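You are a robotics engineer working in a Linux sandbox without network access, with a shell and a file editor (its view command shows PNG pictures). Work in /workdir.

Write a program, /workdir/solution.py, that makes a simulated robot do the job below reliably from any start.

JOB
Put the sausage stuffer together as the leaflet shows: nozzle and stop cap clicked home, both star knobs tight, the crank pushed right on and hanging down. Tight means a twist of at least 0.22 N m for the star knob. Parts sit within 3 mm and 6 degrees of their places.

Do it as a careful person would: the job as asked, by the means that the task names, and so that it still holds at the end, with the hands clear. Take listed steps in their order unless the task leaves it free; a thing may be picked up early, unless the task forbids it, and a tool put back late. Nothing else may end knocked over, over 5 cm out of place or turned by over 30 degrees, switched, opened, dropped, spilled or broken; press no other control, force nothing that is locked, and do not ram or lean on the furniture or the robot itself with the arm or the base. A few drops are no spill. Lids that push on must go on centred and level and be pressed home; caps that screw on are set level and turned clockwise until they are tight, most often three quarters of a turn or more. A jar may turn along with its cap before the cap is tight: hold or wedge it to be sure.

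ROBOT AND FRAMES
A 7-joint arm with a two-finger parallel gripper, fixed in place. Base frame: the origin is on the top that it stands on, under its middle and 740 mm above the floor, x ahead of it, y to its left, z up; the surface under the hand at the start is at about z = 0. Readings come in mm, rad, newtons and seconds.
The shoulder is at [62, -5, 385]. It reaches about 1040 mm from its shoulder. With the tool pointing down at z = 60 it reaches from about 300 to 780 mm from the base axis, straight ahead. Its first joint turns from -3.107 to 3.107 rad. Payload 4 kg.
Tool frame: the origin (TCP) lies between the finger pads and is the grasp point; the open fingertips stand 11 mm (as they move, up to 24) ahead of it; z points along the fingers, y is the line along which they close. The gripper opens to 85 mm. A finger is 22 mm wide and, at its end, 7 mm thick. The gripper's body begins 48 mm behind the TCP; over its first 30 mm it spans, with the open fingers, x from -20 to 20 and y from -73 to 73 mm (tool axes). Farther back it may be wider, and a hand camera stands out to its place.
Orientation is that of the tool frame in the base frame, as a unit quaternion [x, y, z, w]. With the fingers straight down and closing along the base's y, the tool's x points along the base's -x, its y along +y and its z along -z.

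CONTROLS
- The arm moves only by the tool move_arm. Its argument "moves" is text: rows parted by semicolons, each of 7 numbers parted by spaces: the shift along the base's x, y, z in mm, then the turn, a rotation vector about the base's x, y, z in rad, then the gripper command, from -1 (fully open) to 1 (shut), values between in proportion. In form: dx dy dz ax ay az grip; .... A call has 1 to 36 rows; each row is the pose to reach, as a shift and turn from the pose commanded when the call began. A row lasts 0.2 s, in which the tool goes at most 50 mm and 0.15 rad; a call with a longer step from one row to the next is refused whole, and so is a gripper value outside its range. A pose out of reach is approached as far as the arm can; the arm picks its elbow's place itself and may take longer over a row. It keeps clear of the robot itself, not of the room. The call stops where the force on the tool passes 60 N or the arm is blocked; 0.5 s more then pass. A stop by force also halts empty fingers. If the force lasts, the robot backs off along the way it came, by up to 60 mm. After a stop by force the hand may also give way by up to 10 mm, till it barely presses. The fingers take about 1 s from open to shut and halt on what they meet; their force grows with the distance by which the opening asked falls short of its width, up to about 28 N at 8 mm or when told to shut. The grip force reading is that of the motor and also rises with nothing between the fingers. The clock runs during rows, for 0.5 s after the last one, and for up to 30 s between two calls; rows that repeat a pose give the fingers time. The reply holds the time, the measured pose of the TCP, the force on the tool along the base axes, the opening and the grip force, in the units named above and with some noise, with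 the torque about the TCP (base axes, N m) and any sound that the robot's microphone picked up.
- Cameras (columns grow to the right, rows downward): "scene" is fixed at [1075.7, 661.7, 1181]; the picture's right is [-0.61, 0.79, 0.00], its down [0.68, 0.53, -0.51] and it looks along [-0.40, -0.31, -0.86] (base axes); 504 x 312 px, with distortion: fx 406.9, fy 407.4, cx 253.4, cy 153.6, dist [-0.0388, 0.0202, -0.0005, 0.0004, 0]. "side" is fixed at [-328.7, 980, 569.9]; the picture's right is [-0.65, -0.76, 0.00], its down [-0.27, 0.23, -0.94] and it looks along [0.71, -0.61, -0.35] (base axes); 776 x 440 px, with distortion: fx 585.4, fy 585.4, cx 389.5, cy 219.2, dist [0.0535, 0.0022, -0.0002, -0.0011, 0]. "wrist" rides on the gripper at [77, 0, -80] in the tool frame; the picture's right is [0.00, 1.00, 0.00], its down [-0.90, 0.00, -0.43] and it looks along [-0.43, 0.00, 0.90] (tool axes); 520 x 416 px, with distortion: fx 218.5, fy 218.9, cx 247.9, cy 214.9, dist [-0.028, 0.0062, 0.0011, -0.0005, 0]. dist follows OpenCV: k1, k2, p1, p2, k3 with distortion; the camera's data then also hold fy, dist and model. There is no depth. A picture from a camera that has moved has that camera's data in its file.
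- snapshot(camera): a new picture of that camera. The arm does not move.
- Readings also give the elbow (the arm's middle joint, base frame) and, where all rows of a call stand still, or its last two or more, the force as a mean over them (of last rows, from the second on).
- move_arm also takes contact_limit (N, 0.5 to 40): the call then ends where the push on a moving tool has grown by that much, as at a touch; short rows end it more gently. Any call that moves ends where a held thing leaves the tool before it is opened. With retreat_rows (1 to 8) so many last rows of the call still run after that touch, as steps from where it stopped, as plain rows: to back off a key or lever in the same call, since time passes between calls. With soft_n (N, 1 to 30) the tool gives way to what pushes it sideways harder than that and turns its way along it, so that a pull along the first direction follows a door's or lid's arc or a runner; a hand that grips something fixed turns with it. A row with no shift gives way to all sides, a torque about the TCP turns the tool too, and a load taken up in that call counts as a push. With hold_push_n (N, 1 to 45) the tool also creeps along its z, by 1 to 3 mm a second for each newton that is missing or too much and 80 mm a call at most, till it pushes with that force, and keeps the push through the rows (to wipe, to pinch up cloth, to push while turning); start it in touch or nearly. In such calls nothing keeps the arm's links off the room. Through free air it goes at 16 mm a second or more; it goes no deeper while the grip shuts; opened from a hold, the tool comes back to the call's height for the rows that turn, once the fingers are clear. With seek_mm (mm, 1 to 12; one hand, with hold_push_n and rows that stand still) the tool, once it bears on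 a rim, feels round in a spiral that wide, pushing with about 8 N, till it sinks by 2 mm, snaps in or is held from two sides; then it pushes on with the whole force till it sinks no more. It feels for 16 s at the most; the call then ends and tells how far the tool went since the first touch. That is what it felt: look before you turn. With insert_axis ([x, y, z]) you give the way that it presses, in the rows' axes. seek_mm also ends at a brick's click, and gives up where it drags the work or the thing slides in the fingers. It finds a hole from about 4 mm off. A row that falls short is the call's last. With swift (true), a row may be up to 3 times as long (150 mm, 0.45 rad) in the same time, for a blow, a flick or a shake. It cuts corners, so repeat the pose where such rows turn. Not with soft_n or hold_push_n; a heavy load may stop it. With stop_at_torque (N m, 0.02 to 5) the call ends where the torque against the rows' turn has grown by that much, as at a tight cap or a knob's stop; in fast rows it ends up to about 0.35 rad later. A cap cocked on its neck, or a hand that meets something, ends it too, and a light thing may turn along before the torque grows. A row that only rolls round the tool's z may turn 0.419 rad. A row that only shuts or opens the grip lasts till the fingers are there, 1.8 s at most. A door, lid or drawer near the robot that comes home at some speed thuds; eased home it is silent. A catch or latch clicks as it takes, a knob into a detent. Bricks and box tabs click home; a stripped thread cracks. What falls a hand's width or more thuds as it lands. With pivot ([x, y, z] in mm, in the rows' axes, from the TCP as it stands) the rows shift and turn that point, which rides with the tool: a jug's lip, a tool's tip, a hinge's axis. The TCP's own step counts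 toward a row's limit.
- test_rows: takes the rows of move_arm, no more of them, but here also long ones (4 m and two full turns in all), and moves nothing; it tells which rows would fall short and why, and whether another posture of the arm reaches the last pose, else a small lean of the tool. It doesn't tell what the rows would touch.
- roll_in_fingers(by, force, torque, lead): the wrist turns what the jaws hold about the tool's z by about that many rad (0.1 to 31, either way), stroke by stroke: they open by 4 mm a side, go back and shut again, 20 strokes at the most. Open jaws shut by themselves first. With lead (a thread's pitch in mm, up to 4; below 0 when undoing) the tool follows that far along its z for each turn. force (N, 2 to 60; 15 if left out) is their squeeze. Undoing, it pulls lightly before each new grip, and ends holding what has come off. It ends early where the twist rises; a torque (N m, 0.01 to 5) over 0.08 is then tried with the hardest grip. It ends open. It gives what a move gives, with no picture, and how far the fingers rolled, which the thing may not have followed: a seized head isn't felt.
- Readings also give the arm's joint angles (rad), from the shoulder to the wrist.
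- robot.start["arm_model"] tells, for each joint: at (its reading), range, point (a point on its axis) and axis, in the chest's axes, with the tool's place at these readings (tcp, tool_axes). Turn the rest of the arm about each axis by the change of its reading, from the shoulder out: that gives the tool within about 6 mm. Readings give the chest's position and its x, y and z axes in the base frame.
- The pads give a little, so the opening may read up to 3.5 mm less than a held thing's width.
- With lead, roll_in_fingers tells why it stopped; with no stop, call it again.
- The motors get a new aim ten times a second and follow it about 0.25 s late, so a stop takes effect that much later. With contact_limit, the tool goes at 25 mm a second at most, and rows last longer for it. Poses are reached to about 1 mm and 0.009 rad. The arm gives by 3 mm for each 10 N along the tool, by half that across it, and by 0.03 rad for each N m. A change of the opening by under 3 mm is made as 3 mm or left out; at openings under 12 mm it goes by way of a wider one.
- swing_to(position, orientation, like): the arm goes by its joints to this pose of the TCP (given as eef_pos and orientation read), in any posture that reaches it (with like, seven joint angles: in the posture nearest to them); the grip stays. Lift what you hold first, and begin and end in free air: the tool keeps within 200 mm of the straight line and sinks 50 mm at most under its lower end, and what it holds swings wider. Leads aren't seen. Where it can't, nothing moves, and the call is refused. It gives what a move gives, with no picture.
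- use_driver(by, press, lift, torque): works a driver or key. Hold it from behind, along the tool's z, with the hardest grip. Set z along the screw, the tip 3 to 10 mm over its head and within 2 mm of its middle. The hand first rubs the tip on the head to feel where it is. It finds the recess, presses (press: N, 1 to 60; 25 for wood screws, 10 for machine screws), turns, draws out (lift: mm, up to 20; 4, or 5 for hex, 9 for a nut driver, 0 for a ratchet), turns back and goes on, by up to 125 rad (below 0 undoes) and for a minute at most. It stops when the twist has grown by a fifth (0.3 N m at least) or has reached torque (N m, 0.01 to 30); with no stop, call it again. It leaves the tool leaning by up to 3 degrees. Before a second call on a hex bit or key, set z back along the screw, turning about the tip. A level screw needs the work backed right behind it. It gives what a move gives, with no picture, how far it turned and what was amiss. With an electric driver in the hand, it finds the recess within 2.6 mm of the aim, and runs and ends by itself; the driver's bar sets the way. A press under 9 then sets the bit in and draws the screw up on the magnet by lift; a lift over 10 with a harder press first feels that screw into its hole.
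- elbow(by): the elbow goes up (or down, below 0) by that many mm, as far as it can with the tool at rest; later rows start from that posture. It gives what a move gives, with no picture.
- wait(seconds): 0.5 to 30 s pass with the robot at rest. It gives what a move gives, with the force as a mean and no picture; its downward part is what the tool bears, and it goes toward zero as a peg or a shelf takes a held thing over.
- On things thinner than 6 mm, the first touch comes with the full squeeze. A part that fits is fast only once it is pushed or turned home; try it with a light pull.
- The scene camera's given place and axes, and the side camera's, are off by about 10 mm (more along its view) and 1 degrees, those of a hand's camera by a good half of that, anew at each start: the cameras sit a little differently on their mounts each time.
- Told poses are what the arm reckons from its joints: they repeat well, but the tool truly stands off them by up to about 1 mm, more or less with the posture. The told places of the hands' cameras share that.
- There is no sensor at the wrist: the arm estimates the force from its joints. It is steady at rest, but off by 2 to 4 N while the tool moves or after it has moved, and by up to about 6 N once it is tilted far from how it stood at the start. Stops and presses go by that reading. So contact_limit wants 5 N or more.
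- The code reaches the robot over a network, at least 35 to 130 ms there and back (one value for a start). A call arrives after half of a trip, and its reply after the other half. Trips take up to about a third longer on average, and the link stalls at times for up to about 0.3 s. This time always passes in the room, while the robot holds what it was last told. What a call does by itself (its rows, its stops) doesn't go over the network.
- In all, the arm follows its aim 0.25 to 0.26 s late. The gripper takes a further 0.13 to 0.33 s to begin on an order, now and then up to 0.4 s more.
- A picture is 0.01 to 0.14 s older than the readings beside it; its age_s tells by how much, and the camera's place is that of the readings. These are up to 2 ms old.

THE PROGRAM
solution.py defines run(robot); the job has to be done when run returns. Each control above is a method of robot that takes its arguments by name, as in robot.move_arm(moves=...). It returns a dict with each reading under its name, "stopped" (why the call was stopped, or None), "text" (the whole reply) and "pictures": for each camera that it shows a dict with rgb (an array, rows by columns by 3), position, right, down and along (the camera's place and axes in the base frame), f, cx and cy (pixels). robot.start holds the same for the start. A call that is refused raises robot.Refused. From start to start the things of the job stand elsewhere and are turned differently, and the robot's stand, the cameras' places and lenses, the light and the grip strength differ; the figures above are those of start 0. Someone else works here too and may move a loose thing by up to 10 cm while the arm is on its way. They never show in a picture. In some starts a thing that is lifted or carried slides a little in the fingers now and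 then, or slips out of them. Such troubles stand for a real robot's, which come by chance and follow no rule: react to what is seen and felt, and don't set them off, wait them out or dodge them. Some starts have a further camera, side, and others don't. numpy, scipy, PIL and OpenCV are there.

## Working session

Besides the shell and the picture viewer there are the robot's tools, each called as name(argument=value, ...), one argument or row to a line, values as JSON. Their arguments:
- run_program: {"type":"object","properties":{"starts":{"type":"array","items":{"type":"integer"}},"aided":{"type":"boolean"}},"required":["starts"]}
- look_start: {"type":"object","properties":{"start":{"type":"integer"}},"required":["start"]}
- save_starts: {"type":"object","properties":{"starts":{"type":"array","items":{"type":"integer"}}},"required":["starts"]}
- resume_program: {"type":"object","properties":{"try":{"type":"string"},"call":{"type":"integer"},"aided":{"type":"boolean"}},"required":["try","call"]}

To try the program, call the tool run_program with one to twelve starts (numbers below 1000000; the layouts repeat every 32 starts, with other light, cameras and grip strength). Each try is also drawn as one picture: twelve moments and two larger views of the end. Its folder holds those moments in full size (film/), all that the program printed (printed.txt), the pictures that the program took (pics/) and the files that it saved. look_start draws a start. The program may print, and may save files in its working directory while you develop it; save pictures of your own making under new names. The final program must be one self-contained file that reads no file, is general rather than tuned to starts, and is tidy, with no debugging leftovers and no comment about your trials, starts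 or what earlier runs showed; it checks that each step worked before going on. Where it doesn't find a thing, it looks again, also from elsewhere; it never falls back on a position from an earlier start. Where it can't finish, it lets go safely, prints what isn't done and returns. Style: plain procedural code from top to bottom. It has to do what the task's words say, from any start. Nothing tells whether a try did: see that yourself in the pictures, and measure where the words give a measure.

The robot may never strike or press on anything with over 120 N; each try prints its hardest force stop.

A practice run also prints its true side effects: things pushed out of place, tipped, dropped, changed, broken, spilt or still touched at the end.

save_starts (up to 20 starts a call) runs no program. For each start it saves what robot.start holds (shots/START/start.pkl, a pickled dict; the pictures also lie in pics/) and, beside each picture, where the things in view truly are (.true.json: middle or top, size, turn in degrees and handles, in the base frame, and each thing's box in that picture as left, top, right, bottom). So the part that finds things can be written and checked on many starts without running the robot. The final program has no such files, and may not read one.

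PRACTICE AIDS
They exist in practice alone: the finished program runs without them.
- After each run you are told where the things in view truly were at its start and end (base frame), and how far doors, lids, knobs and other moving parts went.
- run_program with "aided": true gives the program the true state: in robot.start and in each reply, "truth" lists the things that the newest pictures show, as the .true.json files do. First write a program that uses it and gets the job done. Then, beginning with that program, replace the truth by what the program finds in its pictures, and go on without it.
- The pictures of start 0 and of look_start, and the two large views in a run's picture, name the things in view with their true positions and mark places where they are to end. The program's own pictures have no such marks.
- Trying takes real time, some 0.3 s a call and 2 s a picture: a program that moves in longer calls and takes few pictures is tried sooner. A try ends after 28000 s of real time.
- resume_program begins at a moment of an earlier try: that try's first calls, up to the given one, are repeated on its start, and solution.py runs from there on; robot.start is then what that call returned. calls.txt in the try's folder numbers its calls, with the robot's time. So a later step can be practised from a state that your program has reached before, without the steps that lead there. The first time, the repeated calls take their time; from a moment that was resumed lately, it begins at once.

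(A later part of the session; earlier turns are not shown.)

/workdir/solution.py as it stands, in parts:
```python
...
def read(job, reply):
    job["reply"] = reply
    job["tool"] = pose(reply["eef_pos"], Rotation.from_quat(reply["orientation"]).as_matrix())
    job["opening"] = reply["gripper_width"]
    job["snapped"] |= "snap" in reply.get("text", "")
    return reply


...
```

run_program(
  starts=[20,84,37,50,53,54,55,56,58,51,129,139],
  aided=true,
)

```text
start 20: the program ran to its end; ended at 1437 s after 670 calls; force stops 0; side effects: none; picture: runs/025_start20/film.png
truly, at the start (base frame, mm): locking pin middle [232.0, -289.0, 8.0], turned 18.0 degrees; stuffer barrel middle [290.0, -159.0, 50.0], turned 145.0 degrees; stuffer piston middle [86.0, -240.0, 89.0], turned -165.0 degrees; gearbox bridge middle [972.0, -328.0, 22.0], turned 70.0 degrees; stuffer crank middle [834.0, -206.0, 29.0], turned 120.0 degrees; stuffer nozzle middle [659.0, -351.0, 26.0], turned 124.0 degrees; star knob middle [496.0, -148.0, 15.0], turned -177.0 degrees; star knob middle [633.0, -174.0, 15.0], turned 135.0 degrees; round stop cap middle [168.0, -332.0, 14.0], turned -5.0 degrees; leaflet middle [406.0, 72.0, 133.0], turned 12.0 degrees; pin block middle [300.0, -370.0, 20.0], turned 0.0 degrees; nozzle rest middle [657.0, -352.0, 13.0], turned 34.0 degrees
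truly, at the end (base frame, mm): locking pin middle [482.0, -290.0, 41.0], turned -174.0 degrees; stuffer barrel middle [470.0, -221.0, 102.0], turned 83.0 degrees; stuffer piston middle [469.0, -220.0, 141.0], turned -44.0 degrees; gearbox bridge middle [469.0, -248.0, 174.0], turned 0.0 degrees; stuffer crank middle [481.0, -299.0, 147.0], turned 0.0 degrees; stuffer nozzle middle [470.0, -337.0, 27.0], turned 2.0 degrees; star knob middle [404.0, -220.0, 175.0], turned -38.0 degrees; star knob middle [536.0, -220.0, 175.0], turned 173.0 degrees; round stop cap middle [469.0, -220.0, 234.0], turned 54.0 degrees; nozzle rest middle [656.0, -352.0, 13.0], turned 34.0 degrees; pin block middle [300.0, -371.0, 20.0], turned -1.0 degrees
done: ['crank'] troubles 1 ['the pin slipped'] sim 1437 s
calls 670 pictures 76 real 2373 s

start 84: the program ran to its end; ended at 1286 s after 576 calls; force stops 0; side effects: none; picture: runs/025_start84/film.png
truly, at the start (base frame, mm): locking pin middle [232.0, -289.0, 8.0], turned 18.0 degrees; stuffer barrel middle [290.0, -159.0, 50.0], turned 145.0 degrees; stuffer piston middle [86.0, -240.0, 89.0], turned -165.0 degrees; gearbox bridge middle [972.0, -328.0, 22.0], turned 70.0 degrees; stuffer crank middle [834.0, -206.0, 29.0], turned 120.0 degrees; stuffer nozzle middle [659.0, -351.0, 26.0], turned 124.0 degrees; star knob middle [496.0, -148.0, 15.0], turned -177.0 degrees; star knob middle [633.0, -174.0, 15.0], turned 135.0 degrees; round stop cap middle [168.0, -332.0, 14.0], turned -5.0 degrees; pin block middle [300.0, -370.0, 20.0], turned 0.0 degrees
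truly, at the end (base frame, mm): locking pin middle [482.0, -290.0, 41.0], turned 149.0 degrees; stuffer barrel middle [470.0, -220.0, 102.0], turned 85.0 degrees; stuffer piston middle [470.0, -220.0, 141.0], turned -46.0 degrees; gearbox bridge middle [469.0, -247.0, 174.0], turned 0.0 degrees; stuffer crank middle [481.0, -298.0, 147.0], turned 0.0 degrees; stuffer nozzle middle [470.0, -337.0, 27.0], turned 2.0 degrees; star knob middle [404.0, -220.0, 175.0], turned 88.0 degrees; star knob middle [536.0, -220.0, 175.0], turned 133.0 degrees; round stop cap middle [470.0, -220.0, 234.0], turned 65.0 degrees; nozzle rest middle [656.0, -352.0, 13.0], turned 34.0 degrees; pin block middle [300.0, -370.0, 20.0], turned 0.0 degrees
done: ['crank'] troubles 0 [] sim 1286 s
calls 576 pictures 66 real 2207 s

start 37: the program ran to its end; ended at 1831 s after 874 calls; force stops 0; side effects: none; picture: runs/025_start37/film.png
truly, at the start (base frame, mm): locking pin middle [592.0, 148.0, 9.0], turned -59.0 degrees; stuffer barrel middle [613.0, 48.0, 50.0], turned -76.0 degrees; stuffer piston middle [872.0, 262.0, 89.0], turned 20.0 degrees; gearbox bridge middle [507.0, 352.0, 22.0], turned 134.0 degrees; stuffer crank middle [39.0, 265.0, 29.0], turned 150.0 degrees; stuffer nozzle middle [292.0, 327.0, 26.0], turned -68.0 degrees; star knob middle [341.0, 127.0, 15.0], turned 99.0 degrees; star knob middle [258.0, 126.0, 15.0], turned -14.0 degrees; round stop cap middle [717.0, 320.0, 14.0], turned -85.0 degrees; leaflet middle [442.0, -143.0, 133.0], turned -179.0 degrees
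truly, at the end (base frame, mm): locking pin middle [468.0, 240.0, 41.0], turned 56.0 degrees; stuffer barrel middle [480.0, 169.0, 102.0], turned -28.0 degrees; stuffer piston middle [480.0, 169.0, 141.0], turned -24.0 degrees; gearbox bridge middle [480.0, 197.0, 174.0], turned 180.0 degrees; stuffer crank middle [468.0, 247.0, 147.0], turned 180.0 degrees; stuffer nozzle middle [480.0, 287.0, 27.0], turned -180.0 degrees; star knob middle [414.0, 170.0, 175.0], turned 106.0 degrees; star knob middle [546.0, 170.0, 175.0], turned 167.0 degrees; round stop cap middle [480.0, 169.0, 234.0], turned -115.0 degrees; pin block middle [650.0, 320.0, 20.0], turned 180.0 degrees
done: ['crank'] troubles 2 ['the nozzle slipped', 'the fingers did not close on the knob 1'] sim 1831 s
calls 874 pictures 102 real 2887 s

start 50: the program ran to its end; ended at 1568 s after 761 calls; force stops 0; side effects: none; picture: runs/025_start50/film.png
truly, at the start (base frame, mm): locking pin middle [487.0, -380.0, 8.0], turned -155.0 degrees; stuffer barrel middle [620.0, -113.0, 50.0], turned 94.0 degrees; stuffer piston middle [201.0, -239.0, 89.0], turned 160.0 degrees; gearbox bridge middle [824.0, -142.0, 22.0], turned 162.0 degrees; stuffer crank middle [847.0, -271.0, 29.0], turned -27.0 degrees; stuffer nozzle middle [806.0, -371.0, 26.0], turned 91.0 degrees; star knob middle [600.0, -388.0, 15.0], turned 103.0 degrees; star knob middle [643.0, -322.0, 15.0], turned 14.0 degrees; round stop cap middle [415.0, -336.0, 14.0], turned 35.0 degrees; pin block middle [350.0, -370.0, 20.0], turned 0.0 degrees
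truly, at the end (base frame, mm): locking pin middle [532.0, -289.0, 41.0], turned 117.0 degrees; stuffer barrel middle [520.0, -220.0, 102.0], turned 80.0 degrees; stuffer piston middle [520.0, -220.0, 141.0], turned -169.0 degrees; gearbox bridge middle [519.0, -247.0, 174.0], turned 0.0 degrees; stuffer crank middle [531.0, -298.0, 147.0], turned 0.0 degrees; stuffer nozzle middle [520.0, -337.0, 27.0], turned 0.0 degrees; star knob middle [454.0, -220.0, 175.0], turned 26.0 degrees; star knob middle [586.0, -220.0, 175.0], turned 67.0 degrees; round stop cap middle [520.0, -220.0, 234.0], turned -9.0 degrees; pin block middle [350.0, -370.0, 20.0], turned 0.0 degrees
done: ['crank'] troubles 2 ['the nozzle has skidded off its place', 'the bridge slipped'] sim 1568 s
calls 761 pictures 89 real 2672 s

start 53: the program ran to its end; ended at 1383 s after 634 calls; force stops 0; side effects: none; picture: runs/025_start53/film.png
truly, at the start (base frame, mm): locking pin middle [534.0, -27.0, 8.0], turned 61.0 degrees; stuffer barrel middle [249.0, -157.0, 50.0], turned 28.0 degrees; stuffer piston middle [18.0, -255.0, 89.0], turned 6.0 degrees; gearbox bridge middle [741.0, -127.0, 22.0], turned -81.0 degrees; stuffer crank middle [917.0, -193.0, 29.0], turned -20.0 degrees; stuffer nozzle middle [634.0, -284.0, 26.0], turned 83.0 degrees; star knob middle [557.0, -119.0, 15.0], turned -114.0 degrees; star knob middle [711.0, -355.0, 15.0], turned -104.0 degrees; round stop cap middle [100.0, -335.0, 14.0], turned 34.0 degrees; pin block middle [250.0, -320.0, 20.0], turned 0.0 degrees
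truly, at the end (base frame, mm): locking pin middle [432.0, -240.0, 41.0], turned 165.0 degrees; stuffer barrel middle [420.0, -171.0, 102.0], turned 12.0 degrees; stuffer piston middle [420.0, -171.0, 141.0], turned 116.0 degrees; gearbox bridge middle [419.0, -198.0, 174.0], turned 0.0 degrees; stuffer crank middle [432.0, -248.0, 147.0], turned 0.0 degrees; stuffer nozzle middle [420.0, -287.0, 27.0], turned 0.0 degrees; star knob middle [486.0, -170.0, 175.0], turned -118.0 degrees; star knob middle [354.0, -170.0, 175.0], turned -133.0 degrees; round stop cap middle [420.0, -171.0, 234.0], turned 123.0 degrees; nozzle rest middle [628.0, -284.0, 13.0], turned -7.0 degrees; pin block middle [250.0, -320.0, 20.0], turned 0.0 degrees
done: ['crank'] troubles 1 ['the nozzle slipped'] sim 1383 s
calls 634 pictures 76 real 2324 s

start 54: the program ran to its end; ended at 1674 s after 731 calls; force stops 0; side effects: none; picture: runs/025_start54/film.png
truly, at the start (base frame, mm): locking pin middle [386.0, -42.0, 8.0], turned -7.0 degrees; stuffer barrel middle [283.0, -59.0, 50.0], turned 32.0 degrees; stuffer piston middle [276.0, -195.0, 89.0], turned 128.0 degrees; gearbox bridge middle [652.0, -108.0, 22.0], turned -134.0 degrees; stuffer crank middle [790.0, -192.0, 29.0], turned -1.0 degrees; stuffer nozzle middle [702.0, -356.0, 26.0], turned 61.0 degrees; star knob middle [518.0, -314.0, 15.0], turned -43.0 degrees; star knob middle [689.0, -265.0, 15.0], turned -69.0 degrees; round stop cap middle [381.0, -313.0, 14.0], turned -160.0 degrees; leaflet middle [400.0, 129.0, 133.0], turned -2.0 degrees
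truly, at the end (base frame, mm): locking pin middle [482.0, -240.0, 41.0], turned -62.0 degrees; stuffer barrel middle [470.0, -170.0, 102.0], turned 57.0 degrees; stuffer piston middle [470.0, -170.0, 141.0], turned 155.0 degrees; gearbox bridge middle [469.0, -197.0, 174.0], turned 0.0 degrees; stuffer crank middle [481.0, -248.0, 147.0], turned 0.0 degrees; stuffer nozzle middle [470.0, -287.0, 27.0], turned 173.0 degrees; star knob middle [404.0, -170.0, 175.0], turned -34.0 degrees; star knob middle [536.0, -170.0, 175.0], turned -45.0 degrees; round stop cap middle [470.0, -170.0, 234.0], turned -146.0 degrees; pin block middle [300.0, -320.0, 20.0], turned 0.0 degrees
done: ['crank'] troubles 1 ['the fingers did not close on the pin'] sim 1674 s
calls 731 pictures 84 real 2723 s

start 55: the program ran to its end; ended at 1726 s after 825 calls; force stops 0; side effects: none; picture: runs/025_start55/film.png
truly, at the start (base frame, mm): locking pin middle [594.0, 392.0, 8.0], turned 63.0 degrees; stuffer barrel middle [704.0, 118.0, 50.0], turned 126.0 degrees; stuffer piston middle [798.0, 277.0, 89.0], turned 65.0 degrees; gearbox bridge middle [190.0, 53.0, 22.0], turned -83.0 degrees; stuffer crank middle [141.0, 213.0, 29.0], turned 161.0 degrees; stuffer nozzle middle [341.0, 404.0, 26.0], turned -110.0 degrees; star knob middle [394.0, 274.0, 15.0], turned -153.0 degrees; star knob middle [317.0, 260.0, 15.0], turned -148.0 degrees; round stop cap middle [699.0, 271.0, 14.0], turned -15.0 degrees; leaflet middle [623.0, -67.0, 133.0], turned 179.0 degrees
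truly, at the end (base frame, mm): locking pin middle [518.0, 289.0, 41.0], turned -28.0 degrees; stuffer barrel middle [530.0, 220.0, 102.0], turned 140.0 degrees; stuffer piston middle [531.0, 220.0, 141.0], turned 6.0 degrees; gearbox bridge middle [531.0, 247.0, 174.0], turned 180.0 degrees; stuffer crank middle [518.0, 298.0, 147.0], turned -180.0 degrees; stuffer nozzle middle [530.0, 337.0, 27.0], turned -2.0 degrees; star knob middle [596.0, 220.0, 175.0], turned 14.0 degrees; star knob middle [464.0, 220.0, 175.0], turned 168.0 degrees; round stop cap middle [531.0, 220.0, 234.0], turned -1.0 degrees; pin block middle [700.0, 370.0, 20.0], turned 180.0 degrees
done: ['crank'] troubles 2 ['the fingers did not close on the pin', 'the pin slipped'] sim 1726 s
calls 825 pictures 95 real 2862 s

start 56: the program ran to its end; ended at 1494 s after 633 calls; force stops 0; side effects: none; picture: runs/025_start56/film.png
truly, at the start (base frame, mm): locking pin middle [270.0, -235.0, 8.0], turned 71.0 degrees; stuffer barrel middle [412.0, -382.0, 50.0], turned -128.0 degrees; stuffer piston middle [94.0, -229.0, 89.0], turned -3.0 degrees; gearbox bridge middle [735.0, -92.0, 22.0], turned 47.0 degrees; stuffer crank middle [888.0, -331.0, 29.0], turned -7.0 degrees; stuffer nozzle middle [711.0, -347.0, 26.0], turned 71.0 degrees; star knob middle [522.0, -320.0, 15.0], turned 161.0 degrees; star knob middle [589.0, -152.0, 15.0], turned 83.0 degrees; round stop cap middle [146.0, -339.0, 14.0], turned 114.0 degrees; pin block middle [250.0, -370.0, 20.0], turned 0.0 degrees
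truly, at the end (base frame, mm): locking pin middle [432.0, -290.0, 41.0], turned 136.0 degrees; stuffer barrel middle [420.0, -221.0, 102.0], turned -99.0 degrees; stuffer piston middle [419.0, -221.0, 141.0], turned 9.0 degrees; gearbox bridge middle [420.0, -248.0, 174.0], turned 0.0 degrees; stuffer crank middle [432.0, -298.0, 147.0], turned 1.0 degrees; stuffer nozzle middle [420.0, -337.0, 27.0], turned -179.0 degrees; star knob middle [354.0, -220.0, 175.0], turned -153.0 degrees; star knob middle [486.0, -220.0, 175.0], turned 119.0 degrees; round stop cap middle [419.0, -221.0, 234.0], turned 145.0 degrees; pin block middle [250.0, -370.0, 20.0], turned 0.0 degrees
done: ['crank'] troubles 0 [] sim 1494 s
calls 633 pictures 73 real 2575 s

start 58: the program ran to its end; ended at 1319 s after 625 calls; force stops 0; side effects: none; picture: runs/025_start58/film.png
truly, at the start (base frame, mm): locking pin middle [563.0, 122.0, 8.0], turned 71.0 degrees; stuffer barrel middle [699.0, 232.0, 50.0], turned 93.0 degrees; stuffer piston middle [884.0, 213.0, 89.0], turned -27.0 degrees; gearbox bridge middle [217.0, 119.0, 22.0], turned 10.0 degrees; stuffer crank middle [122.0, 322.0, 29.0], turned -93.0 degrees; stuffer nozzle middle [372.0, 336.0, 26.0], turned -96.0 degrees; star knob middle [445.0, 126.0, 15.0], turned 49.0 degrees; star knob middle [261.0, 240.0, 15.0], turned 11.0 degrees; round stop cap middle [624.0, 368.0, 14.0], turned -38.0 degrees; nozzle rest middle [376.0, 336.0, 13.0], turned 173.0 degrees; pin block middle [700.0, 370.0, 20.0], turned 180.0 degrees
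truly, at the end (base frame, mm): locking pin middle [519.0, 289.0, 41.0], turned 14.0 degrees; stuffer barrel middle [531.0, 220.0, 102.0], turned 108.0 degrees; stuffer piston middle [531.0, 220.0, 141.0], turned -56.0 degrees; gearbox bridge middle [531.0, 247.0, 174.0], turned -180.0 degrees; stuffer crank middle [518.0, 298.0, 147.0], turned -180.0 degrees; stuffer nozzle middle [530.0, 337.0, 27.0], turned -1.0 degrees; star knob middle [464.0, 220.0, 175.0], turned 117.0 degrees; star knob middle [596.0, 220.0, 175.0], turned -126.0 degrees; round stop cap middle [531.0, 220.0, 234.0], turned -53.0 degrees; pin block middle [700.0, 370.0, 20.0], turned 180.0 degrees; nozzle rest middle [376.0, 335.0, 13.0], turned 173.0 degrees
done: ['crank'] troubles 0 [] sim 1319 s
calls 625 pictures 72 real 2248 s

start 51: the program ran to its end; ended at 2395 s after 1236 calls; force stops 0; side effects: none; picture: runs/025_start51/film.png
truly, at the start (base frame, mm): locking pin middle [306.0, -408.0, 8.0], turned 113.0 degrees; stuffer barrel middle [120.0, -220.0, 50.0], turned -40.0 degrees; stuffer piston middle [-6.0, -322.0, 89.0], turned 89.0 degrees; gearbox bridge middle [533.0, -157.0, 22.0], turned -69.0 degrees; stuffer crank middle [804.0, -243.0, 29.0], turned 96.0 degrees; stuffer nozzle middle [493.0, -414.0, 26.0], turned 85.0 degrees; star knob middle [546.0, -290.0, 15.0], turned 94.0 degrees; star knob middle [649.0, -298.0, 15.0], turned 122.0 degrees; round stop cap middle [122.0, -402.0, 14.0], turned -133.0 degrees; pin block middle [200.0, -370.0, 20.0], turned 0.0 degrees
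truly, at the end (base frame, mm): locking pin middle [382.0, -289.0, 41.0], turned 176.0 degrees; stuffer barrel middle [370.0, -220.0, 102.0], turned 66.0 degrees; stuffer piston middle [369.0, -221.0, 141.0], turned -127.0 degrees; gearbox bridge middle [369.0, -247.0, 174.0], turned 0.0 degrees; stuffer crank middle [381.0, -297.0, 147.0], turned 0.0 degrees; stuffer nozzle middle [370.0, -337.0, 27.0], turned 0.0 degrees; star knob middle [436.0, -220.0, 175.0], turned -62.0 degrees; star knob middle [304.0, -220.0, 175.0], turned 50.0 degrees; round stop cap middle [369.0, -221.0, 234.0], turned -49.0 degrees; nozzle rest middle [490.0, -413.0, 13.0], turned -5.0 degrees; pin block middle [200.0, -370.0, 20.0], turned 0.0 degrees
done: ['crank'] troubles 4 ['the piston slipped', 'the knob 1 slipped', 'the fingers did not close on the knob 1'] sim 2395 s
calls 1236 pictures 156 real 3544 s

start 129: the program ran to its end; ended at 1364 s after 610 calls; force stops 0; side effects: none; picture: runs/025_start129/film.png
truly, at the start (base frame, mm): locking pin middle [435.0, -335.0, 8.0], turned -93.0 degrees; stuffer barrel middle [307.0, -145.0, 50.0], turned 120.0 degrees; stuffer piston middle [145.0, -368.0, 89.0], turned 35.0 degrees; gearbox bridge middle [651.0, -134.0, 22.0], turned -102.0 degrees; stuffer crank middle [783.0, -167.0, 29.0], turned -166.0 degrees; stuffer nozzle middle [797.0, -306.0, 26.0], turned 70.0 degrees; star knob middle [550.0, -398.0, 15.0], turned 126.0 degrees; star knob middle [643.0, -367.0, 15.0], turned -87.0 degrees; round stop cap middle [388.0, -403.0, 14.0], turned 169.0 degrees; pin block middle [300.0, -370.0, 20.0], turned 0.0 degrees
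truly, at the end (base frame, mm): locking pin middle [482.0, -289.0, 41.0], turned 165.0 degrees; stuffer barrel middle [470.0, -220.0, 102.0], turned -167.0 degrees; stuffer piston middle [470.0, -220.0, 141.0], turned 82.0 degrees; gearbox bridge middle [469.0, -247.0, 174.0], turned 0.0 degrees; stuffer crank middle [482.0, -298.0, 147.0], turned 0.0 degrees; stuffer nozzle middle [470.0, -337.0, 28.0], turned -5.0 degrees; star knob middle [536.0, -220.0, 175.0], turned 159.0 degrees; star knob middle [404.0, -220.0, 175.0], turned 178.0 degrees; round stop cap middle [470.0, -220.0, 234.0], turned -176.0 degrees; pin block middle [300.0, -370.0, 20.0], turned 0.0 degrees
done: ['crank'] troubles 0 [] sim 1364 s
calls 610 pictures 70 real 2295 s

start 139: the program ran to its end; ended at 3001 s after 1541 calls; force stops 0; side effects: none; picture: runs/025_start139/film.png
truly, at the start (base frame, mm): locking pin middle [789.0, -307.0, 8.0], turned -37.0 degrees; stuffer barrel middle [545.0, -374.0, 50.0], turned -117.0 degrees; stuffer piston middle [687.0, -305.0, 89.0], turned 131.0 degrees; gearbox bridge middle [207.0, -73.0, 22.0], turned 140.0 degrees; stuffer crank middle [317.0, 186.0, 29.0], turned 129.0 degrees; stuffer nozzle middle [458.0, 27.0, 26.0], turned -169.0 degrees; star knob middle [369.0, -103.0, 15.0], turned 104.0 degrees; star knob middle [313.0, -50.0, 15.0], turned 32.0 degrees; round stop cap middle [583.0, -95.0, 14.0], turned -36.0 degrees; leaflet middle [405.0, -485.0, 133.0], turned 135.0 degrees; pin block middle [757.0, -233.0, 20.0], turned 135.0 degrees
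truly, at the end (base frame, mm): locking pin middle [571.0, -161.0, 41.0], turned 1.0 degrees; stuffer barrel middle [531.0, -219.0, 102.0], turned -116.0 degrees; stuffer piston middle [531.0, -219.0, 141.0], turned 3.0 degrees; gearbox bridge middle [550.0, -200.0, 174.0], turned 135.0 degrees; stuffer crank middle [578.0, -155.0, 147.0], turned 134.0 degrees; stuffer nozzle middle [613.0, -137.0, 27.0], turned -46.0 degrees; star knob middle [484.0, -172.0, 175.0], turned -157.0 degrees; star knob middle [577.0, -266.0, 175.0], turned 93.0 degrees; round stop cap middle [531.0, -219.0, 234.0], turned 107.0 degrees; pin block middle [757.0, -233.0, 20.0], turned 135.0 degrees
done: ['crank'] troubles 4 ['the knob 1 slipped', 'the knob 2 slipped', 'the cap slipped'] sim 3001 s
calls 1541 pictures 192 real 4558 s
```

```bash
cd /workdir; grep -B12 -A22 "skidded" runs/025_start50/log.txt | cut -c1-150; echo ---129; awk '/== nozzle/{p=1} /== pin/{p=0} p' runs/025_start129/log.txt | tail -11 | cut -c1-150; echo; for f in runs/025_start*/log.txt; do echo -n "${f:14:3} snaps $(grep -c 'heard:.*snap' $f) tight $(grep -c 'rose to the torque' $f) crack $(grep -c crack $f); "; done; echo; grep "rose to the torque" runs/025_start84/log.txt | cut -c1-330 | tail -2
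```

```text
   #131 move_arm {'hold_push_n': 10, 'seek_mm': 3} t=244 F=[ 8.3 -9.3 -4.4] M=[-0.35, 0.35, -0.39] w=20.4 the tool went since the first touch: [-0.7, 
    -> part at [-1.7 -0.1 25.5 | -0.7 -0.1 -1.9]
    -> part at [-4.7 -1.6 34.6 | 0.5 0.2 -1.4]
  look_in_hand nozzle pic 18 ok sup 0.63 col 0.65 [-0.2 -0.1 -0.1 | 0.1 1.3 0.1] w=20.4
  stuffer pic 18 sup 0.00 [0. 0. 0.]
   #137 move_arm {'contact_limit': 8} t=252 F=[-0.2  0.   0.8] M=[0.18, 0.13, -0.09] w=20.4 stopped in row 8: TOUCH
    -> part at [0.6 2.2 23.7 | 0.3 -0.0 0.4]
   #138 move_arm {'hold_push_n': 10, 'seek_mm': 3} t=257 F=[ 3.3 -1.2 -0.3] M=[-0.05, 0.38, -0.35] w=20.4 the tool went since the first touch: [-1.1, 
    -> part at [0.9 4.6 9.9 | -4.2 0.2 1.0]
   #139 move_arm {'hold_push_n': 26} t=260 F=[  5.3 -26.4  -5.7] M=[-0.51, 0.04, -0.45] w=20.4 
    -> part at [0.2 6.0 9.4 | -6.5 -0.6 1.1]
    -> part at [1.0 5.2 21.8 | -4.2 0.2 1.0]
Trouble: the nozzle has skidded off its place
  look_in_hand nozzle pic 19 ok sup 0.49 col 0.67 [-2.2 -0.3 -1.5 | 1.2 9.7 -2.1] w=20.4
   #150 move_arm {'contact_limit': 6} t=288 F=[ 0.8 -1.  -2.8] M=[0.3, 0.19, -0.15] w=20.4 stopped in row 5: TOUCH
== nozzle (call 153, 796 s real)
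 plan nozzle cost 1.6 lean 16>0 width 20 opening 42 to tip 90
  approach nozzle pic 21 ok sup 0.41 col 0.79 [-6.1 -5.6 0.3 | -0.0 0.0 -0.6] w=41.6
 plan nozzle cost 1.5 lean 16>0 width 20 opening 42 to tip 90
  approach nozzle pic 22 ok sup 0.62 col 0.83 [-2.8 -3.1 -0.1 | -0.0 0.0 0.0] w=41.6
  look_in_hand nozzle pic 23 ok sup 0.47 col 0.67 [0.3 -0.4 0.2 | 0.5 0.0 -0.0] w=20.4
  look_in_hand nozzle pic 24 ok sup 0.58 col 0.63 [-0.1 0.1 -0.2 | 0.0 -0.1 -0.1] w=20.4
  stuffer pic 24 sup 0.59 [ 0.2 -0.6  0.2]
    -> part at [0.2 0.4 10.6 | -0.2 0.1 0.1]
   #196 move_arm {'hold_push_n': 26} t=357 F=[  3.9 -26.9  -6.6] M=[-0.22, -0.1, -0.07] w=20.4 heard: snap
    -> part at [0.0 0.3 1.2 | -2.2 0.5 0.6]
   #197 move_arm {'hold_push_n': 2} t=360 F=[-1.1 -1.9 -0.7] M=[-0.11, 0.0, 0.07] w=20.4 
    -> part at [0.3 0.2 1.0 | -0.2 0.2 -0.0]
  stuffer pic 25 sup 0.63 [ 0.1 -0.8  0.3]
  look_at_seat nozzle pic 25 ok sup 0.58 col 0.86 [-0.3 -0.5 -0.1 | 0.5 -0.2 -0.0] w=31.6
  SEAT nozzle gap 1.0 snapped
== pin (call 202, 931 s real)
 plan pin cost 2.7 lean 35>55 width 15 opening 37 to tip 0
  approach pin pic 27 ok sup 0.59 col 0.94 [-3.4 1.1 0.2 | -0.0 0.0 0.8] w=36.8
  look_in_hand pin pic 28 ok sup 0.37 col 0.85 [0.1 -0.4 -0.9 | 0.9 -0.4 0.2] w=14.8
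---129
  stuffer pic 16 sup 0.00 [0. 0. 0.]
    -> part at [0.5 0.3 14.5 | -0.4 -0.2 0.1]
   #129 move_arm {'hold_push_n': 10} t=235 F=[ 1.6 -9.8 -3.1] M=[0.05, -0.37, 0.14] w=20.5 
    -> part at [0.3 0.9 8.0 | -0.4 -0.2 0.1]
   #130 move_arm {'hold_push_n': 26} t=237 F=[  4.9 -26.1  -8.6] M=[-0.15, -0.43, 0.14] w=20.5 heard: snap
    -> part at [0.3 1.1 -0.7 | -1.1 -0.6 0.3]
   #131 move_arm {'hold_push_n': 2} t=240 F=[ 1.1 -1.9 -3.7] M=[0.01, -0.25, 0.28] w=20.5 
    -> part at [0.5 0.7 -0.9 | -0.0 0.1 0.1]
  stuffer pic 17 sup 0.44 [0.3 1.2 0. ]
  look_at_seat nozzle pic 17 ok sup 0.53 col 0.86 [-0.0 0.8 0.1 | -0.7 -0.2 0.0] w=31.9
  SEAT nozzle gap 0.1 snapped

129 snaps 2 tight 4 crack 0; 139 snaps 2 tight 4 crack 0; 20/ snaps 2 tight 4 crack 0; 37/ snaps 2 tight 4 crack 0; 50/ snaps 2 tight 4 crack 0; 51/ snaps 2 tight 4 crack 0; 53/ snaps 2 tight 4 crack 0; 54/ snaps 2 tight 4 crack 0; 55/ snaps 2 tight 4 crack 0; 56/ snaps 2 tight 4 crack 0; 58/ snaps 2 tight 4 crack 0; 84/ snaps 2 tight 5 crack 0; 
   #462 roll_in_fingers {'by': 12, 'force': 20, 'torque': 0.4, 'lead': 1.5} t=1112 F=[-0.1  0.4  0.1] M=[-0.17, -0.14, -0.24] w=55.1 fingers rolled: 0.367 / strokes: 2 / stopped: the twist at the wrist rose to the torque asked for
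   #478 roll_in_fingers {'by': 12, 'force': 20, 'torque': 0.4, 'lead': 1.5} t=1144 F=[1.1 1.1 0.6] M=[-0.39, 0.03, -0.21] w=55.1 fingers rolled: 0.14 / strokes: 2 / stopped: the twist at the wrist rose to the torque asked for
```

```bash
cd /workdir && diff -r src /tmp/src_025 -x __pycache__ && echo same; python3 build.py final; grep -c "truth\|pickle\|open(" solution.py; awk 'length>120' solution.py | wc -l; wc solution.py; python3 -c "import ast;ast.parse(open('solution.py').read())"; cat build.py
```

```text
same
0
0
 1743 11032 84240 solution.py
import sys,glob,pickle,zlib,base64,cv2
s=''.join(open(f).read() for f in sorted(glob.glob('src/*.py')))
a=sys.argv[1:]
if a and a[0]!='final':
    res=None
    for x in a:
        if x.endswith('.pkl'):
            c,n,job,views=pickle.load(open(x,'rb')); print('resume at call',c)
            for v in views: v['image']=cv2.imencode('.jpg',v['image'])[1]; v['hand']=v['hand']
            res=base64.b64encode(zlib.compress(pickle.dumps((c,n,job,views))))
    s+='\nRESUME=%r\n'%res+open('dbg.py').read()+''.join(open(x).read() for x in a if x.endswith('.py'))
open('solution.py','w').write(s); compile(s,'solution.py','exec')
```

```bash
cd /workdir && cp solution.py /tmp/solution_final_026.py; sed -n 1,420p solution.py
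```

```text
"""Puts the sausage stuffer together.

The hand's camera is calibrated on the stuffer's base, and every part is found by its colours and outline. Then,
in the leaflet's order, each part is taken (and first laid down afresh if no grasp suits both ends), measured in
the fingers, fitted by feel and checked in a picture. A part that was moved or has slipped is sought again.
"""
from contextlib import suppress
from itertools import product

import cv2
import numpy as np
from scipy.optimize import least_squares
from scipy.spatial import cKDTree
from scipy.spatial.transform import Rotation

# ---------------------------------------------------------------------------
# Poses (4 x 4 matrices, mm and rad)
# ---------------------------------------------------------------------------

X, Y, Z = np.eye(3)
SAME = np.eye(4)
inv = np.linalg.inv
norm = np.linalg.norm


def unit(v):
    return v / np.maximum(norm(v, axis=-1, keepdims=True), 1e-9)


def pose(place, axes):
    T = np.eye(4)
    T[:3, :3], T[:3, 3] = axes, place
    return T


def shift(x, y, z):
    return pose([x, y, z], np.eye(3))


def turn(vector):
    return pose([0, 0, 0], Rotation.from_rotvec(vector).as_matrix())


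def twist(six):
    """The pose made of a shift (first three numbers) and a rotation vector."""
    return pose(six[:3], Rotation.from_rotvec(six[3:]).as_matrix())


def standing(x, y, yaw):
    return shift(x, y, 0) @ turn(yaw * Z)


def heading(T):
    return np.arctan2(T[1, 0], T[0, 0])


def apply(T, points):
    return points @ T[:3, :3].T + T[:3, 3]


def step_between(A, B):
    """Shift and turn from pose A to pose B, in base axes."""
    return np.r_[B[:3, 3] - A[:3, 3], Rotation.from_matrix(B[:3, :3] @ A[:3, :3].T).as_rotvec()]


def distance(A, B, lever):
    """How far two poses are apart, in mm; a turn counts as it would at the end of the lever."""
    return norm(step_between(A, B) * [1, 1, 1, lever, lever, lever])


def angle_between(a, b):
    return np.arctan2(norm(np.cross(a, b)), a @ b)


# ---------------------------------------------------------------------------
# Shapes: stacks of rings, from which outlines are worked out for any view
# ---------------------------------------------------------------------------

def circle(radius, x=0, y=0, n=24):
    a = np.arange(n) * 2 * np.pi / n
    return np.c_[x + radius * np.cos(a), y + radius * np.sin(a)]


def rectangle(x0, x1, y0, y1, corner=0):
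    if not corner:
        return np.array([[x1, y1], [x0, y1], [x0, y0], [x1, y0]], float)
    arcs = circle(corner, n=16)
    middles = rectangle(x0 + corner, x1 - corner, y0 + corner, y1 - corner)
    return np.array([middles[k] + arcs[(4 * k + j) % 16] for k in range(4) for j in range(5)])


def rings(outline, levels, place=SAME):
    """The outline scaled about its middle and raised, once for each (scale, z)."""
    middle = outline.mean(0)
    return apply(place, np.array([np.c_[middle + s * (outline - middle), np.full(len(outline), z)]
                                  for s, z in levels]))


def lathe(profile, place=SAME, n=24):
    return rings(circle(1, n=n), profile, place)


def prism(outline, z0, z1, place=SAME):
    return rings(outline, [(0, z0), (1, z0), (1, z1), (0, z1)], place)


def patch(outline, z, place=SAME):
    return rings(outline, [(1, z), (0, z)], place)


def spread_points(triangles, spacing):
    """Points spread over the triangles, and for each the index of its triangle."""
    counts = np.ceil(norm(triangles - np.roll(triangles, 1, 1), axis=2).max(1) / spacing).astype(int)
    points, owners = [], []
    for n in np.unique(counts):
        i, j = np.tril_indices(n + 1)
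        points.append((np.c_[n - i, i - j, j] / n @ triangles[counts == n]).reshape(-1, 3))
        owners.append(np.repeat(np.flatnonzero(counts == n), len(i)))
    points, owners = np.concatenate(points), np.concatenate(owners)
    keep = np.unique((points / spacing).round(), axis=0, return_index=True)[1]
    return points[keep], owners[keep]


def joined(placed):
    """One shape's outline made of several (shape, pose) pairs."""
    shape = {key: np.concatenate([apply(T, part[key]) for part, T in placed]) for key in ("points", "triangles")}
    shape.update({key: np.concatenate([part[key] @ T[:3, :3].T for part, T in placed]) for key in ("spans", "sides")})
    return {**shape, "sharp": np.concatenate([part["sharp"] for part, _ in placed])}


def make_shape(*pieces, spacing=3):
    """From (colour, rings) pieces: points along every edge with the normals on both sides, triangles, and a skin."""
    edges, triangles, colours = [], [], []
    for colour, V in pieces:
        W = np.roll(V, -1, 1)
        normal = unit(np.cross(W[1:] - V[:-1], V[1:] - W[:-1]))
        padded = np.concatenate([normal[:1], normal, normal[-1:]])
        rim = np.zeros(V.shape[:2] + (1,))
        rim[[0, -1]] = 1
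        edges.append(np.concatenate([V, W, padded[:-1], padded[1:], rim], 2).reshape(-1, 13))
        edges.append(np.concatenate([V[:-1], V[1:], normal, np.roll(normal, 1, 1), 0 * rim[1:]], 2).reshape(-1, 13))
        triangles.append(np.stack([V[:-1], W[:-1], W[1:]], 2).reshape(-1, 3, 3))
        triangles.append(np.stack([V[:-1], W[1:], V[1:]], 2).reshape(-1, 3, 3))
        colours += [colour] * (2 * len(triangles[-1]))
    E, triangles = np.concatenate(edges), np.concatenate(triangles)
    length = norm(E[:, 3:6] - E[:, :3], axis=1)
    bend = np.sum(E[:, 6:9] * E[:, 9:12], 1)
    count = np.ceil(length / 2.137).astype(int) * ((length > 0.01) & ((bend < 0.99999) | (E[:, 12] > 0)))
    index = np.repeat(np.arange(len(E)), count)
    share = (np.arange(len(index)) - (np.cumsum(count) - count)[index] + 0.5) / count[index]
    span = (E[:, 3:6] - E[:, :3])[index]
    normals = np.cross(triangles[:, 1] - triangles[:, 0], triangles[:, 2] - triangles[:, 0])
    real = norm(normals, axis=1) > 0.01
    skin, owners = spread_points(triangles[real], spacing)
    return {"points": E[index, :3] + span * share[:, None], "spans": span / count[index, None],
            "sides": E[index, 6:12].reshape(-1, 2, 3), "sharp": ((bend < 0.6) | (E[:, 12] > 0))[index],
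            "triangles": triangles[real], "skin": skin, "normals": unit(normals[real][owners]),
            "colours": np.array(colours)[real][owners]}


# ---------------------------------------------------------------------------
# The things of the job, each in its own frame (z up as it stands on the bench)
# ---------------------------------------------------------------------------

FORWARD = turn(np.pi / 2 * X)       # lays a shape's z axis along -y, the stuffer's front
STAR = circle(1) * np.tile([16.3, 17.6, 18.8, 17.6], 6)[:, None]
SHAFT = shift(11.9, 0, 27.5) @ FORWARD
LEANING = shift(0, 0, 5) @ turn(np.radians(60) * X)

SHAPES = {
    "base": make_shape(
        ("pale", prism(rectangle(-94.6, 94.6, -89.8, 59.4, 11.8), 0, 5.2)),
        ("pale", lathe([(45.8, 5.2), (45.8, 52.2), (50.1, 52.2), (50.1, 61.7), (45.6, 61.7), (43.6, 52), (0, 52)],
                       n=48)),
        ("dark", patch(circle(10.6), 52.1)),
        ("pale", rings(rectangle(-19.8, 19.8, -82, -40), [(1, 5.2), (1, 47.3), (0, 47.3)])),
        ("any", patch(circle(3, 11.8, -69.9), 47.4)),
        ("any", patch(circle(11.9, 0, 26.5), 82.1, FORWARD)),
        *[("any", lathe([(7.8, 5.2), (7.8, 137.6), (3.8, 137.6), (3.8, 173), (0, 173)], shift(x, 0, 0)))
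          for x in (-66.1, 66.1)]),
    "nozzle": make_shape(
        ("pale", lathe([(0, -26), (9.1, -26), (10.3, -24.4), (10.3, -18), (8.5, -18), (8.5, -8.3), (10.3, -8.3),
                        (10.3, 0), (18.1, 0), (18.1, 4.2), (13.7, 4.2), (10.6, 25.3), (8.6, 95), (0, 95)]))),
    "pin": make_shape(
        ("any", lathe([(0, -34), (1.1, -34), (2.1, -32), (2.1, 0)], n=12)),
        ("red", lathe([(0, 0), (6.3, 0), (7.3, 2.8), (7.3, 15.6), (4.9, 19), (0, 19)])), spacing=1.5),
    "barrel": make_shape(
        ("any", lathe([(41.3, 99.8), (40, 96), (40, 0), (43, 0), (43, 96.3), (46.1, 96.3), (46.1, 99.8)], n=48)),
        ("pale", lathe([(46.1, 99.8), (41.3, 99.8)], n=48))),
    "piston": make_shape(
        ("pale", lathe([(0, 0), (38.6, 0), (38.6, 19.8), (12.9, 19.8), (12.9, 25.5), (6.8, 25.5)], n=40)),
        ("red", lathe([(38.8, 8.5), (38.8, 11.5)], n=40)),
        ("any", lathe([(6.8, 25.5), (6.8, 166.4), (3.9, 166.4), (3.9, 177.5), (0, 177.5)], n=16))),
    "bridge": make_shape(
        ("red", prism(rectangle(-80, 80, -16, 16, 6.2), 0, 7.7)),
        ("red", rings(rectangle(-20, 24, -16, 16, 5.4), [(1, 7.7), (1, 43.8), (0, 43.8)])),
        ("any", patch(circle(7.4), 43.9)),
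        *[("any", patch(circle(4.4, x), 7.8)) for x in (-66.1, 66.1)],
        ("pale", lathe([(8.5, 16), (8.5, 49.1), (0, 49.1)], SHAFT)),
        ("any", rings(rectangle(-4.6, 4.6, -4.6, 4.6), [(1, 49.1), (1, 69.6), (0, 69.6)], SHAFT))),
    "knob": make_shape(
        ("dark", lathe([(0, 3), (4, 3), (4, 0), (10.9, 0), (10.9, 18.1)])),
        ("dark", rings(STAR, [(0, 18.1), (1, 18.1), (1, 28), (0, 30)]))),
    "cap": make_shape(
        ("dark", lathe([(0, 6), (4.2, 6), (4.2, 0), (11, 0), (11, 10.4), (13.1, 15.8), (12.5, 22.4),
                        (6.7, 28), (0, 28)]))),
    "crank": make_shape(
        ("pale", prism(rectangle(-11.1, 11.1, -11.1, 11.1, 4.6), 0, 18)),
        ("any", patch(rectangle(-5.1, 5.1, -5.1, 5.1), 18.1)),
        ("pale", prism(rectangle(-8.6, 8.6, -75.5, -10), 0, 5.8)),
        ("brown", lathe([(7.7, 5.8), (10.9, 29.8), (11, 51.7), (7, 58), (0, 58)], shift(0, -65, 0)))),
    "block": make_shape(
        ("wood", prism(rectangle(-25, 25, -25, 25), 0, 40))),
    "rest": make_shape(
        ("wood", prism(rectangle(-24, 24, -50, 50), 0, 5)),
        *[("wood", prism(rectangle(x - 6, x + 6, y - 4, y + 4), 5, 26)) for x in (-18, 18) for y in (-37, 37)]),
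    "leaflet": make_shape(
        ("pale", prism(rectangle(-210, 210, 0, 300), -2, 0, LEANING)), spacing=8),
    "unseen": make_shape(
        ("any", patch(rectangle(-480, 480, -260, 240), 185)), spacing=12),
    "stand": make_shape(
        ("dark", prism(circle(112), 0, 68)),
        ("dark", prism(rectangle(-100, 115, -125, 225), 68, 100)),
        ("dark", lathe([(45, 100), (45, 120), (26, 120), (26, 900)], shift(-60, 180, 0), 12)),
        ("pale", lathe([(50, 100), (50, 450), (0, 450)], shift(60, 0, 0), 12)), spacing=10),
}


def tipped(name, degrees, first=SAME, height=0):
    """A thing's pose when it is tipped forward by so much and its lowest point is so high over the bench."""
    T = turn(np.radians(degrees) * X) @ first
    return shift(0, 0, height - apply(T, SHAPES[name]["skin"])[:, 2].min()) @ T


# How things lie at the start, if not upright, and other ways in which they come to lie after a fall.
LYING = {"nozzle": shift(0, 0, 26) @ FORWARD, "pin": shift(0, 0, 7.4) @ FORWARD}
TIPPED = {"nozzle": [tipped("nozzle", 96), tipped("nozzle", 80, height=4), tipped("nozzle", 110)],
          "pin": [tipped("pin", 78, height=2), *[tipped("pin", degrees) for degrees in (105, 130, 180)]],
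          "barrel": [tipped("barrel", 88.2)],
          "piston": [tipped("piston", 102)],
          "bridge": [tipped("bridge", -90)],
          "knob": [tipped("knob", 90), tipped("knob", 66), tipped("knob", 66, turn(np.pi / 6 * Z)),
                   tipped("knob", 180)],
          "cap": [tipped("cap", degrees) for degrees in (84, 130, 155, 180)],
          "crank": [tipped("crank", 90, turn(side * np.pi / 2 * Z)) for side in (-1, 1)]}


# ---------------------------------------------------------------------------
# The arm. The dict "job" holds the robot and all that is known of the room.
# ---------------------------------------------------------------------------

DOWN = turn(np.pi * X)
CAMERA = shift(77, 0, -80) @ turn(-0.444 * Y) @ turn(np.pi / 2 * Z)     # in the tool's frame


class Trouble(Exception):
    """A step did not go as planned."""


def read(job, reply):
    job["reply"] = reply
    job["tool"] = pose(reply["eef_pos"], Rotation.from_quat(reply["orientation"]).as_matrix())
    job["opening"] = reply["gripper_width"]
    job["snapped"] |= "snap" in reply.get("text", "")
    return reply


def settle(job, seconds=0.5):
    return read(job, job["robot"].wait(seconds=seconds))


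def rows_text(job, poses):
    rows, last = [], np.zeros(3)
    for T in poses:
        step = step_between(job["aim"], T)
        other = step[3:] - 2 * np.pi * unit(step[3:])
        last = min(step[3:], other, key=lambda v: norm(v - last))
        rows.append(" ".join("%.4f" % v for v in (*step[:3], *last, job["grip"])))
    return "; ".join(rows)


def subdivide(poses, mm, rad):
    """The poses after the first one, with others between so that no step is longer than given."""
    fine = []
    for A, B in zip(poses, poses[1:]):
        step = step_between(A, B)
        n = int(np.ceil(max(norm(step[:3]) / mm, norm(step[3:]) / rad, 0.5)))
        for k in range(1, n + 1):
            fine.append(pose(A[:3, 3] + step[:3] * k / n, turn(step[3:] * k / n)[:3, :3] @ A[:3, :3]))
    return fine


def check_hold(job):
    if job["held"] and (job["opening"] < 3 or "left the tool" in job["reply"]["text"]):
        job["fell"] |= "nozzle" in job["done"]
        raise Trouble("the %s slipped" % job["held"])


def move(job, *poses, mm=40, rad=0.12, **options):
    """Go through the poses. Returns False if something stopped the arm on its way."""
    fine = subdivide([job["aim"], *poses], mm, rad)
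    for i in range(0, len(fine), 24):
        reply = read(job, job["robot"].move_arm(moves=rows_text(job, fine[i:i + 24]), **options))
        check_hold(job)
        if reply["stopped"] or "out of reach" in reply["text"] or "leant on" in reply["text"]:
            job["aim"] = job["tool"]
            return False
        job["aim"] = fine[i:i + 24][-1]
    return True


def set_opening(job, width):
    job["grip"] = float(np.clip(1 - width / 42.5, -1, 1))
    move(job, job["aim"])
    settle(job)


def lean_of(T):
    return angle_between(T[:3, 2], -Z)


def polar(job, T):
    """A tool pose as the wrist's bearing and radius, the TCP's height, the tool's lean (2) and its roll."""
    x, y, _ = T[:3, 3] - job["hand length"] * T[:3, 2] - job["shoulder"]
    bearing = np.arctan2(y, x)
    local = turn(-bearing * Z) @ T
    lean = unit(np.cross(-Z, local[:3, 2])) * angle_between(-Z, local[:3, 2])
    side = (turn(-lean) @ local)[:3, 0]
    return np.array([bearing, np.hypot(x, y), T[2, 3], lean[0], lean[1], np.arctan2(side[1], side[0])])


def from_polar(job, bearing, radius, height, lean_x, lean_y, roll):
    R = (turn(bearing * Z) @ turn([lean_x, lean_y, 0]) @ turn(roll * Z) @ DOWN)[:3, :3]
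    x, y, _ = job["shoulder"] + radius * np.array([np.cos(bearing), np.sin(bearing), 0]) + job["hand length"] * R[:, 2]
    return pose([x, y, height], R)


def posture(job, T):
    """Joint angles for a tool pose with the elbow up, and how far (rad) they stay from limits and straight joints."""
    upper, fore = job["upper arm"], job["forearm"]
    wrist = T[:3, 3] - job["hand length"] * T[:3, 2] - job["shoulder"]
    bend = (wrist @ wrist - upper ** 2 - fore ** 2) / (2 * upper * fore)
    q4 = np.arccos(np.clip(bend, -1, 1))
    q1 = np.arctan2(wrist[1], wrist[0])
    q2 = angle_between(Z, wrist) - np.arctan2(fore * np.sin(q4), upper + fore * np.cos(q4))
    M = turn(-(q2 + q4) * Y) @ turn(-q1 * Z) @ T @ turn(np.pi * Z)
    q5, q6, q7 = -np.arctan2(M[1, 2], M[0, 2]), angle_between(Z, M[:3, 2]), -np.arctan2(M[2, 1], -M[2, 0])
    joints = np.array([q1, q2, 0, q4, q5, q6, q7])
    low, high = job["limits"].T
    return joints, min(*(joints - low), *(high - joints), q4 - 0.25, 2.4 - abs(q5), q6 - 0.18)


def elbow_at(job, T):
    q = posture(job, T)[0]
    return job["shoulder"] + job["upper arm"] * (turn(q[0] * Z) @ turn(q[1] * Y))[:3, 2]


def swing(job, joints):
    """Keep the tool's pose and take the posture nearest to these joint angles. False if the arm meets something."""
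    position, orientation = job["aim"][:3, 3], Rotation.from_matrix(job["aim"][:3, :3]).as_quat()
    reply = job["robot"].swing_to(position=position.tolist(), orientation=orientation.tolist(), like=joints.tolist())
    return not read(job, reply)["stopped"] and "leant on" not in reply["text"]


def raise_elbow(job):
    """The elbow drifts sideways as the arm moves: bring it back, in small swings unless the hand is high up."""
    T = job["aim"]
    for most in (0.4, 0.4, 0.4, 0.4, 4 if T[2, 3] > 280 else 0.4):
        joints = np.array(job["reply"]["joint angles"])
        change = posture(job, T)[0] - joints
        if norm(job["reply"]["elbow"] - elbow_at(job, T)) < 20:
            return
        with suppress(job["robot"].Refused):
            if not swing(job, joints + change * min(1, most / np.abs(change).max())):
                swing(job, joints)
                return


def fingertip(opening):
    """How far the fingertips stand ahead of the TCP."""
    return 11 + 57.15 * (np.sqrt(1 - ((opening - 10) / 114.3) ** 2) - 0.755)


def hand_boxes(opening):
    """The hand as boxes (low corner, high corner) in the tool's frame: the fingers first."""
    h, tip = opening / 2, fingertip(opening)
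    finger = [[(-11, h, tip - 38), (11, h + 7, tip)],
              [(-11, h, tip - 42), (11, h + 13, tip - 7)],
              [(-14, h, tip - 58), (14, h + 31, tip - 40)],
              [(-20, h / 2, tip - 75), (20, min(h + 46, 73), tip - 54)],
              [(-20, h / 4, -95), (20, 62 + h / 4, tip - 70)]]
    mirrored = np.sort(np.array(finger) * [1, -1, 1], 1)
    body = [[(-20, -42, -100), (20, 42, -48)], [(-37, -37, -310), (37, 37, -98)],
            [(-55, -18, -121), (-30, 18, -80)], [(36, -22, -127), (97, 22, -76)],
            [(30, -47, -165), (78, 47, -137)], [(-50, -50, -360), (50, 50, -255)]]
    return np.concatenate([finger, mirrored, body])


def start_job(robot):
    model, chest = robot.start["arm_model"], np.array(robot.start["chest position"], float)
    joint = np.array(model["point"])
    job = {"robot": robot, "limits": np.array(model["range"]),
           "shoulder": chest + [joint[0, 0], joint[0, 1], joint[1, 2]],
           "upper arm": norm(joint[3] - joint[1]), "forearm": norm(joint[5] - joint[3]),
           "hand length": norm(model["tcp"] - joint[5]),
           "mount": SAME, "bench": 0.0, "things": {}, "held": None, "done": [],
           "snapped": False, "fell": False, "barred": []}
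    read(job, robot.start)
    job["aim"], job["grip"] = job["tool"], -1.0
    return job


# ---------------------------------------------------------------------------
# Pictures, and fitting a shape's outline to the edges in them
# ---------------------------------------------------------------------------

FAR = 1e4       # mm, the depth of a pixel that shows nothing known


def make_view(picture, tool=None, opening=0):
```

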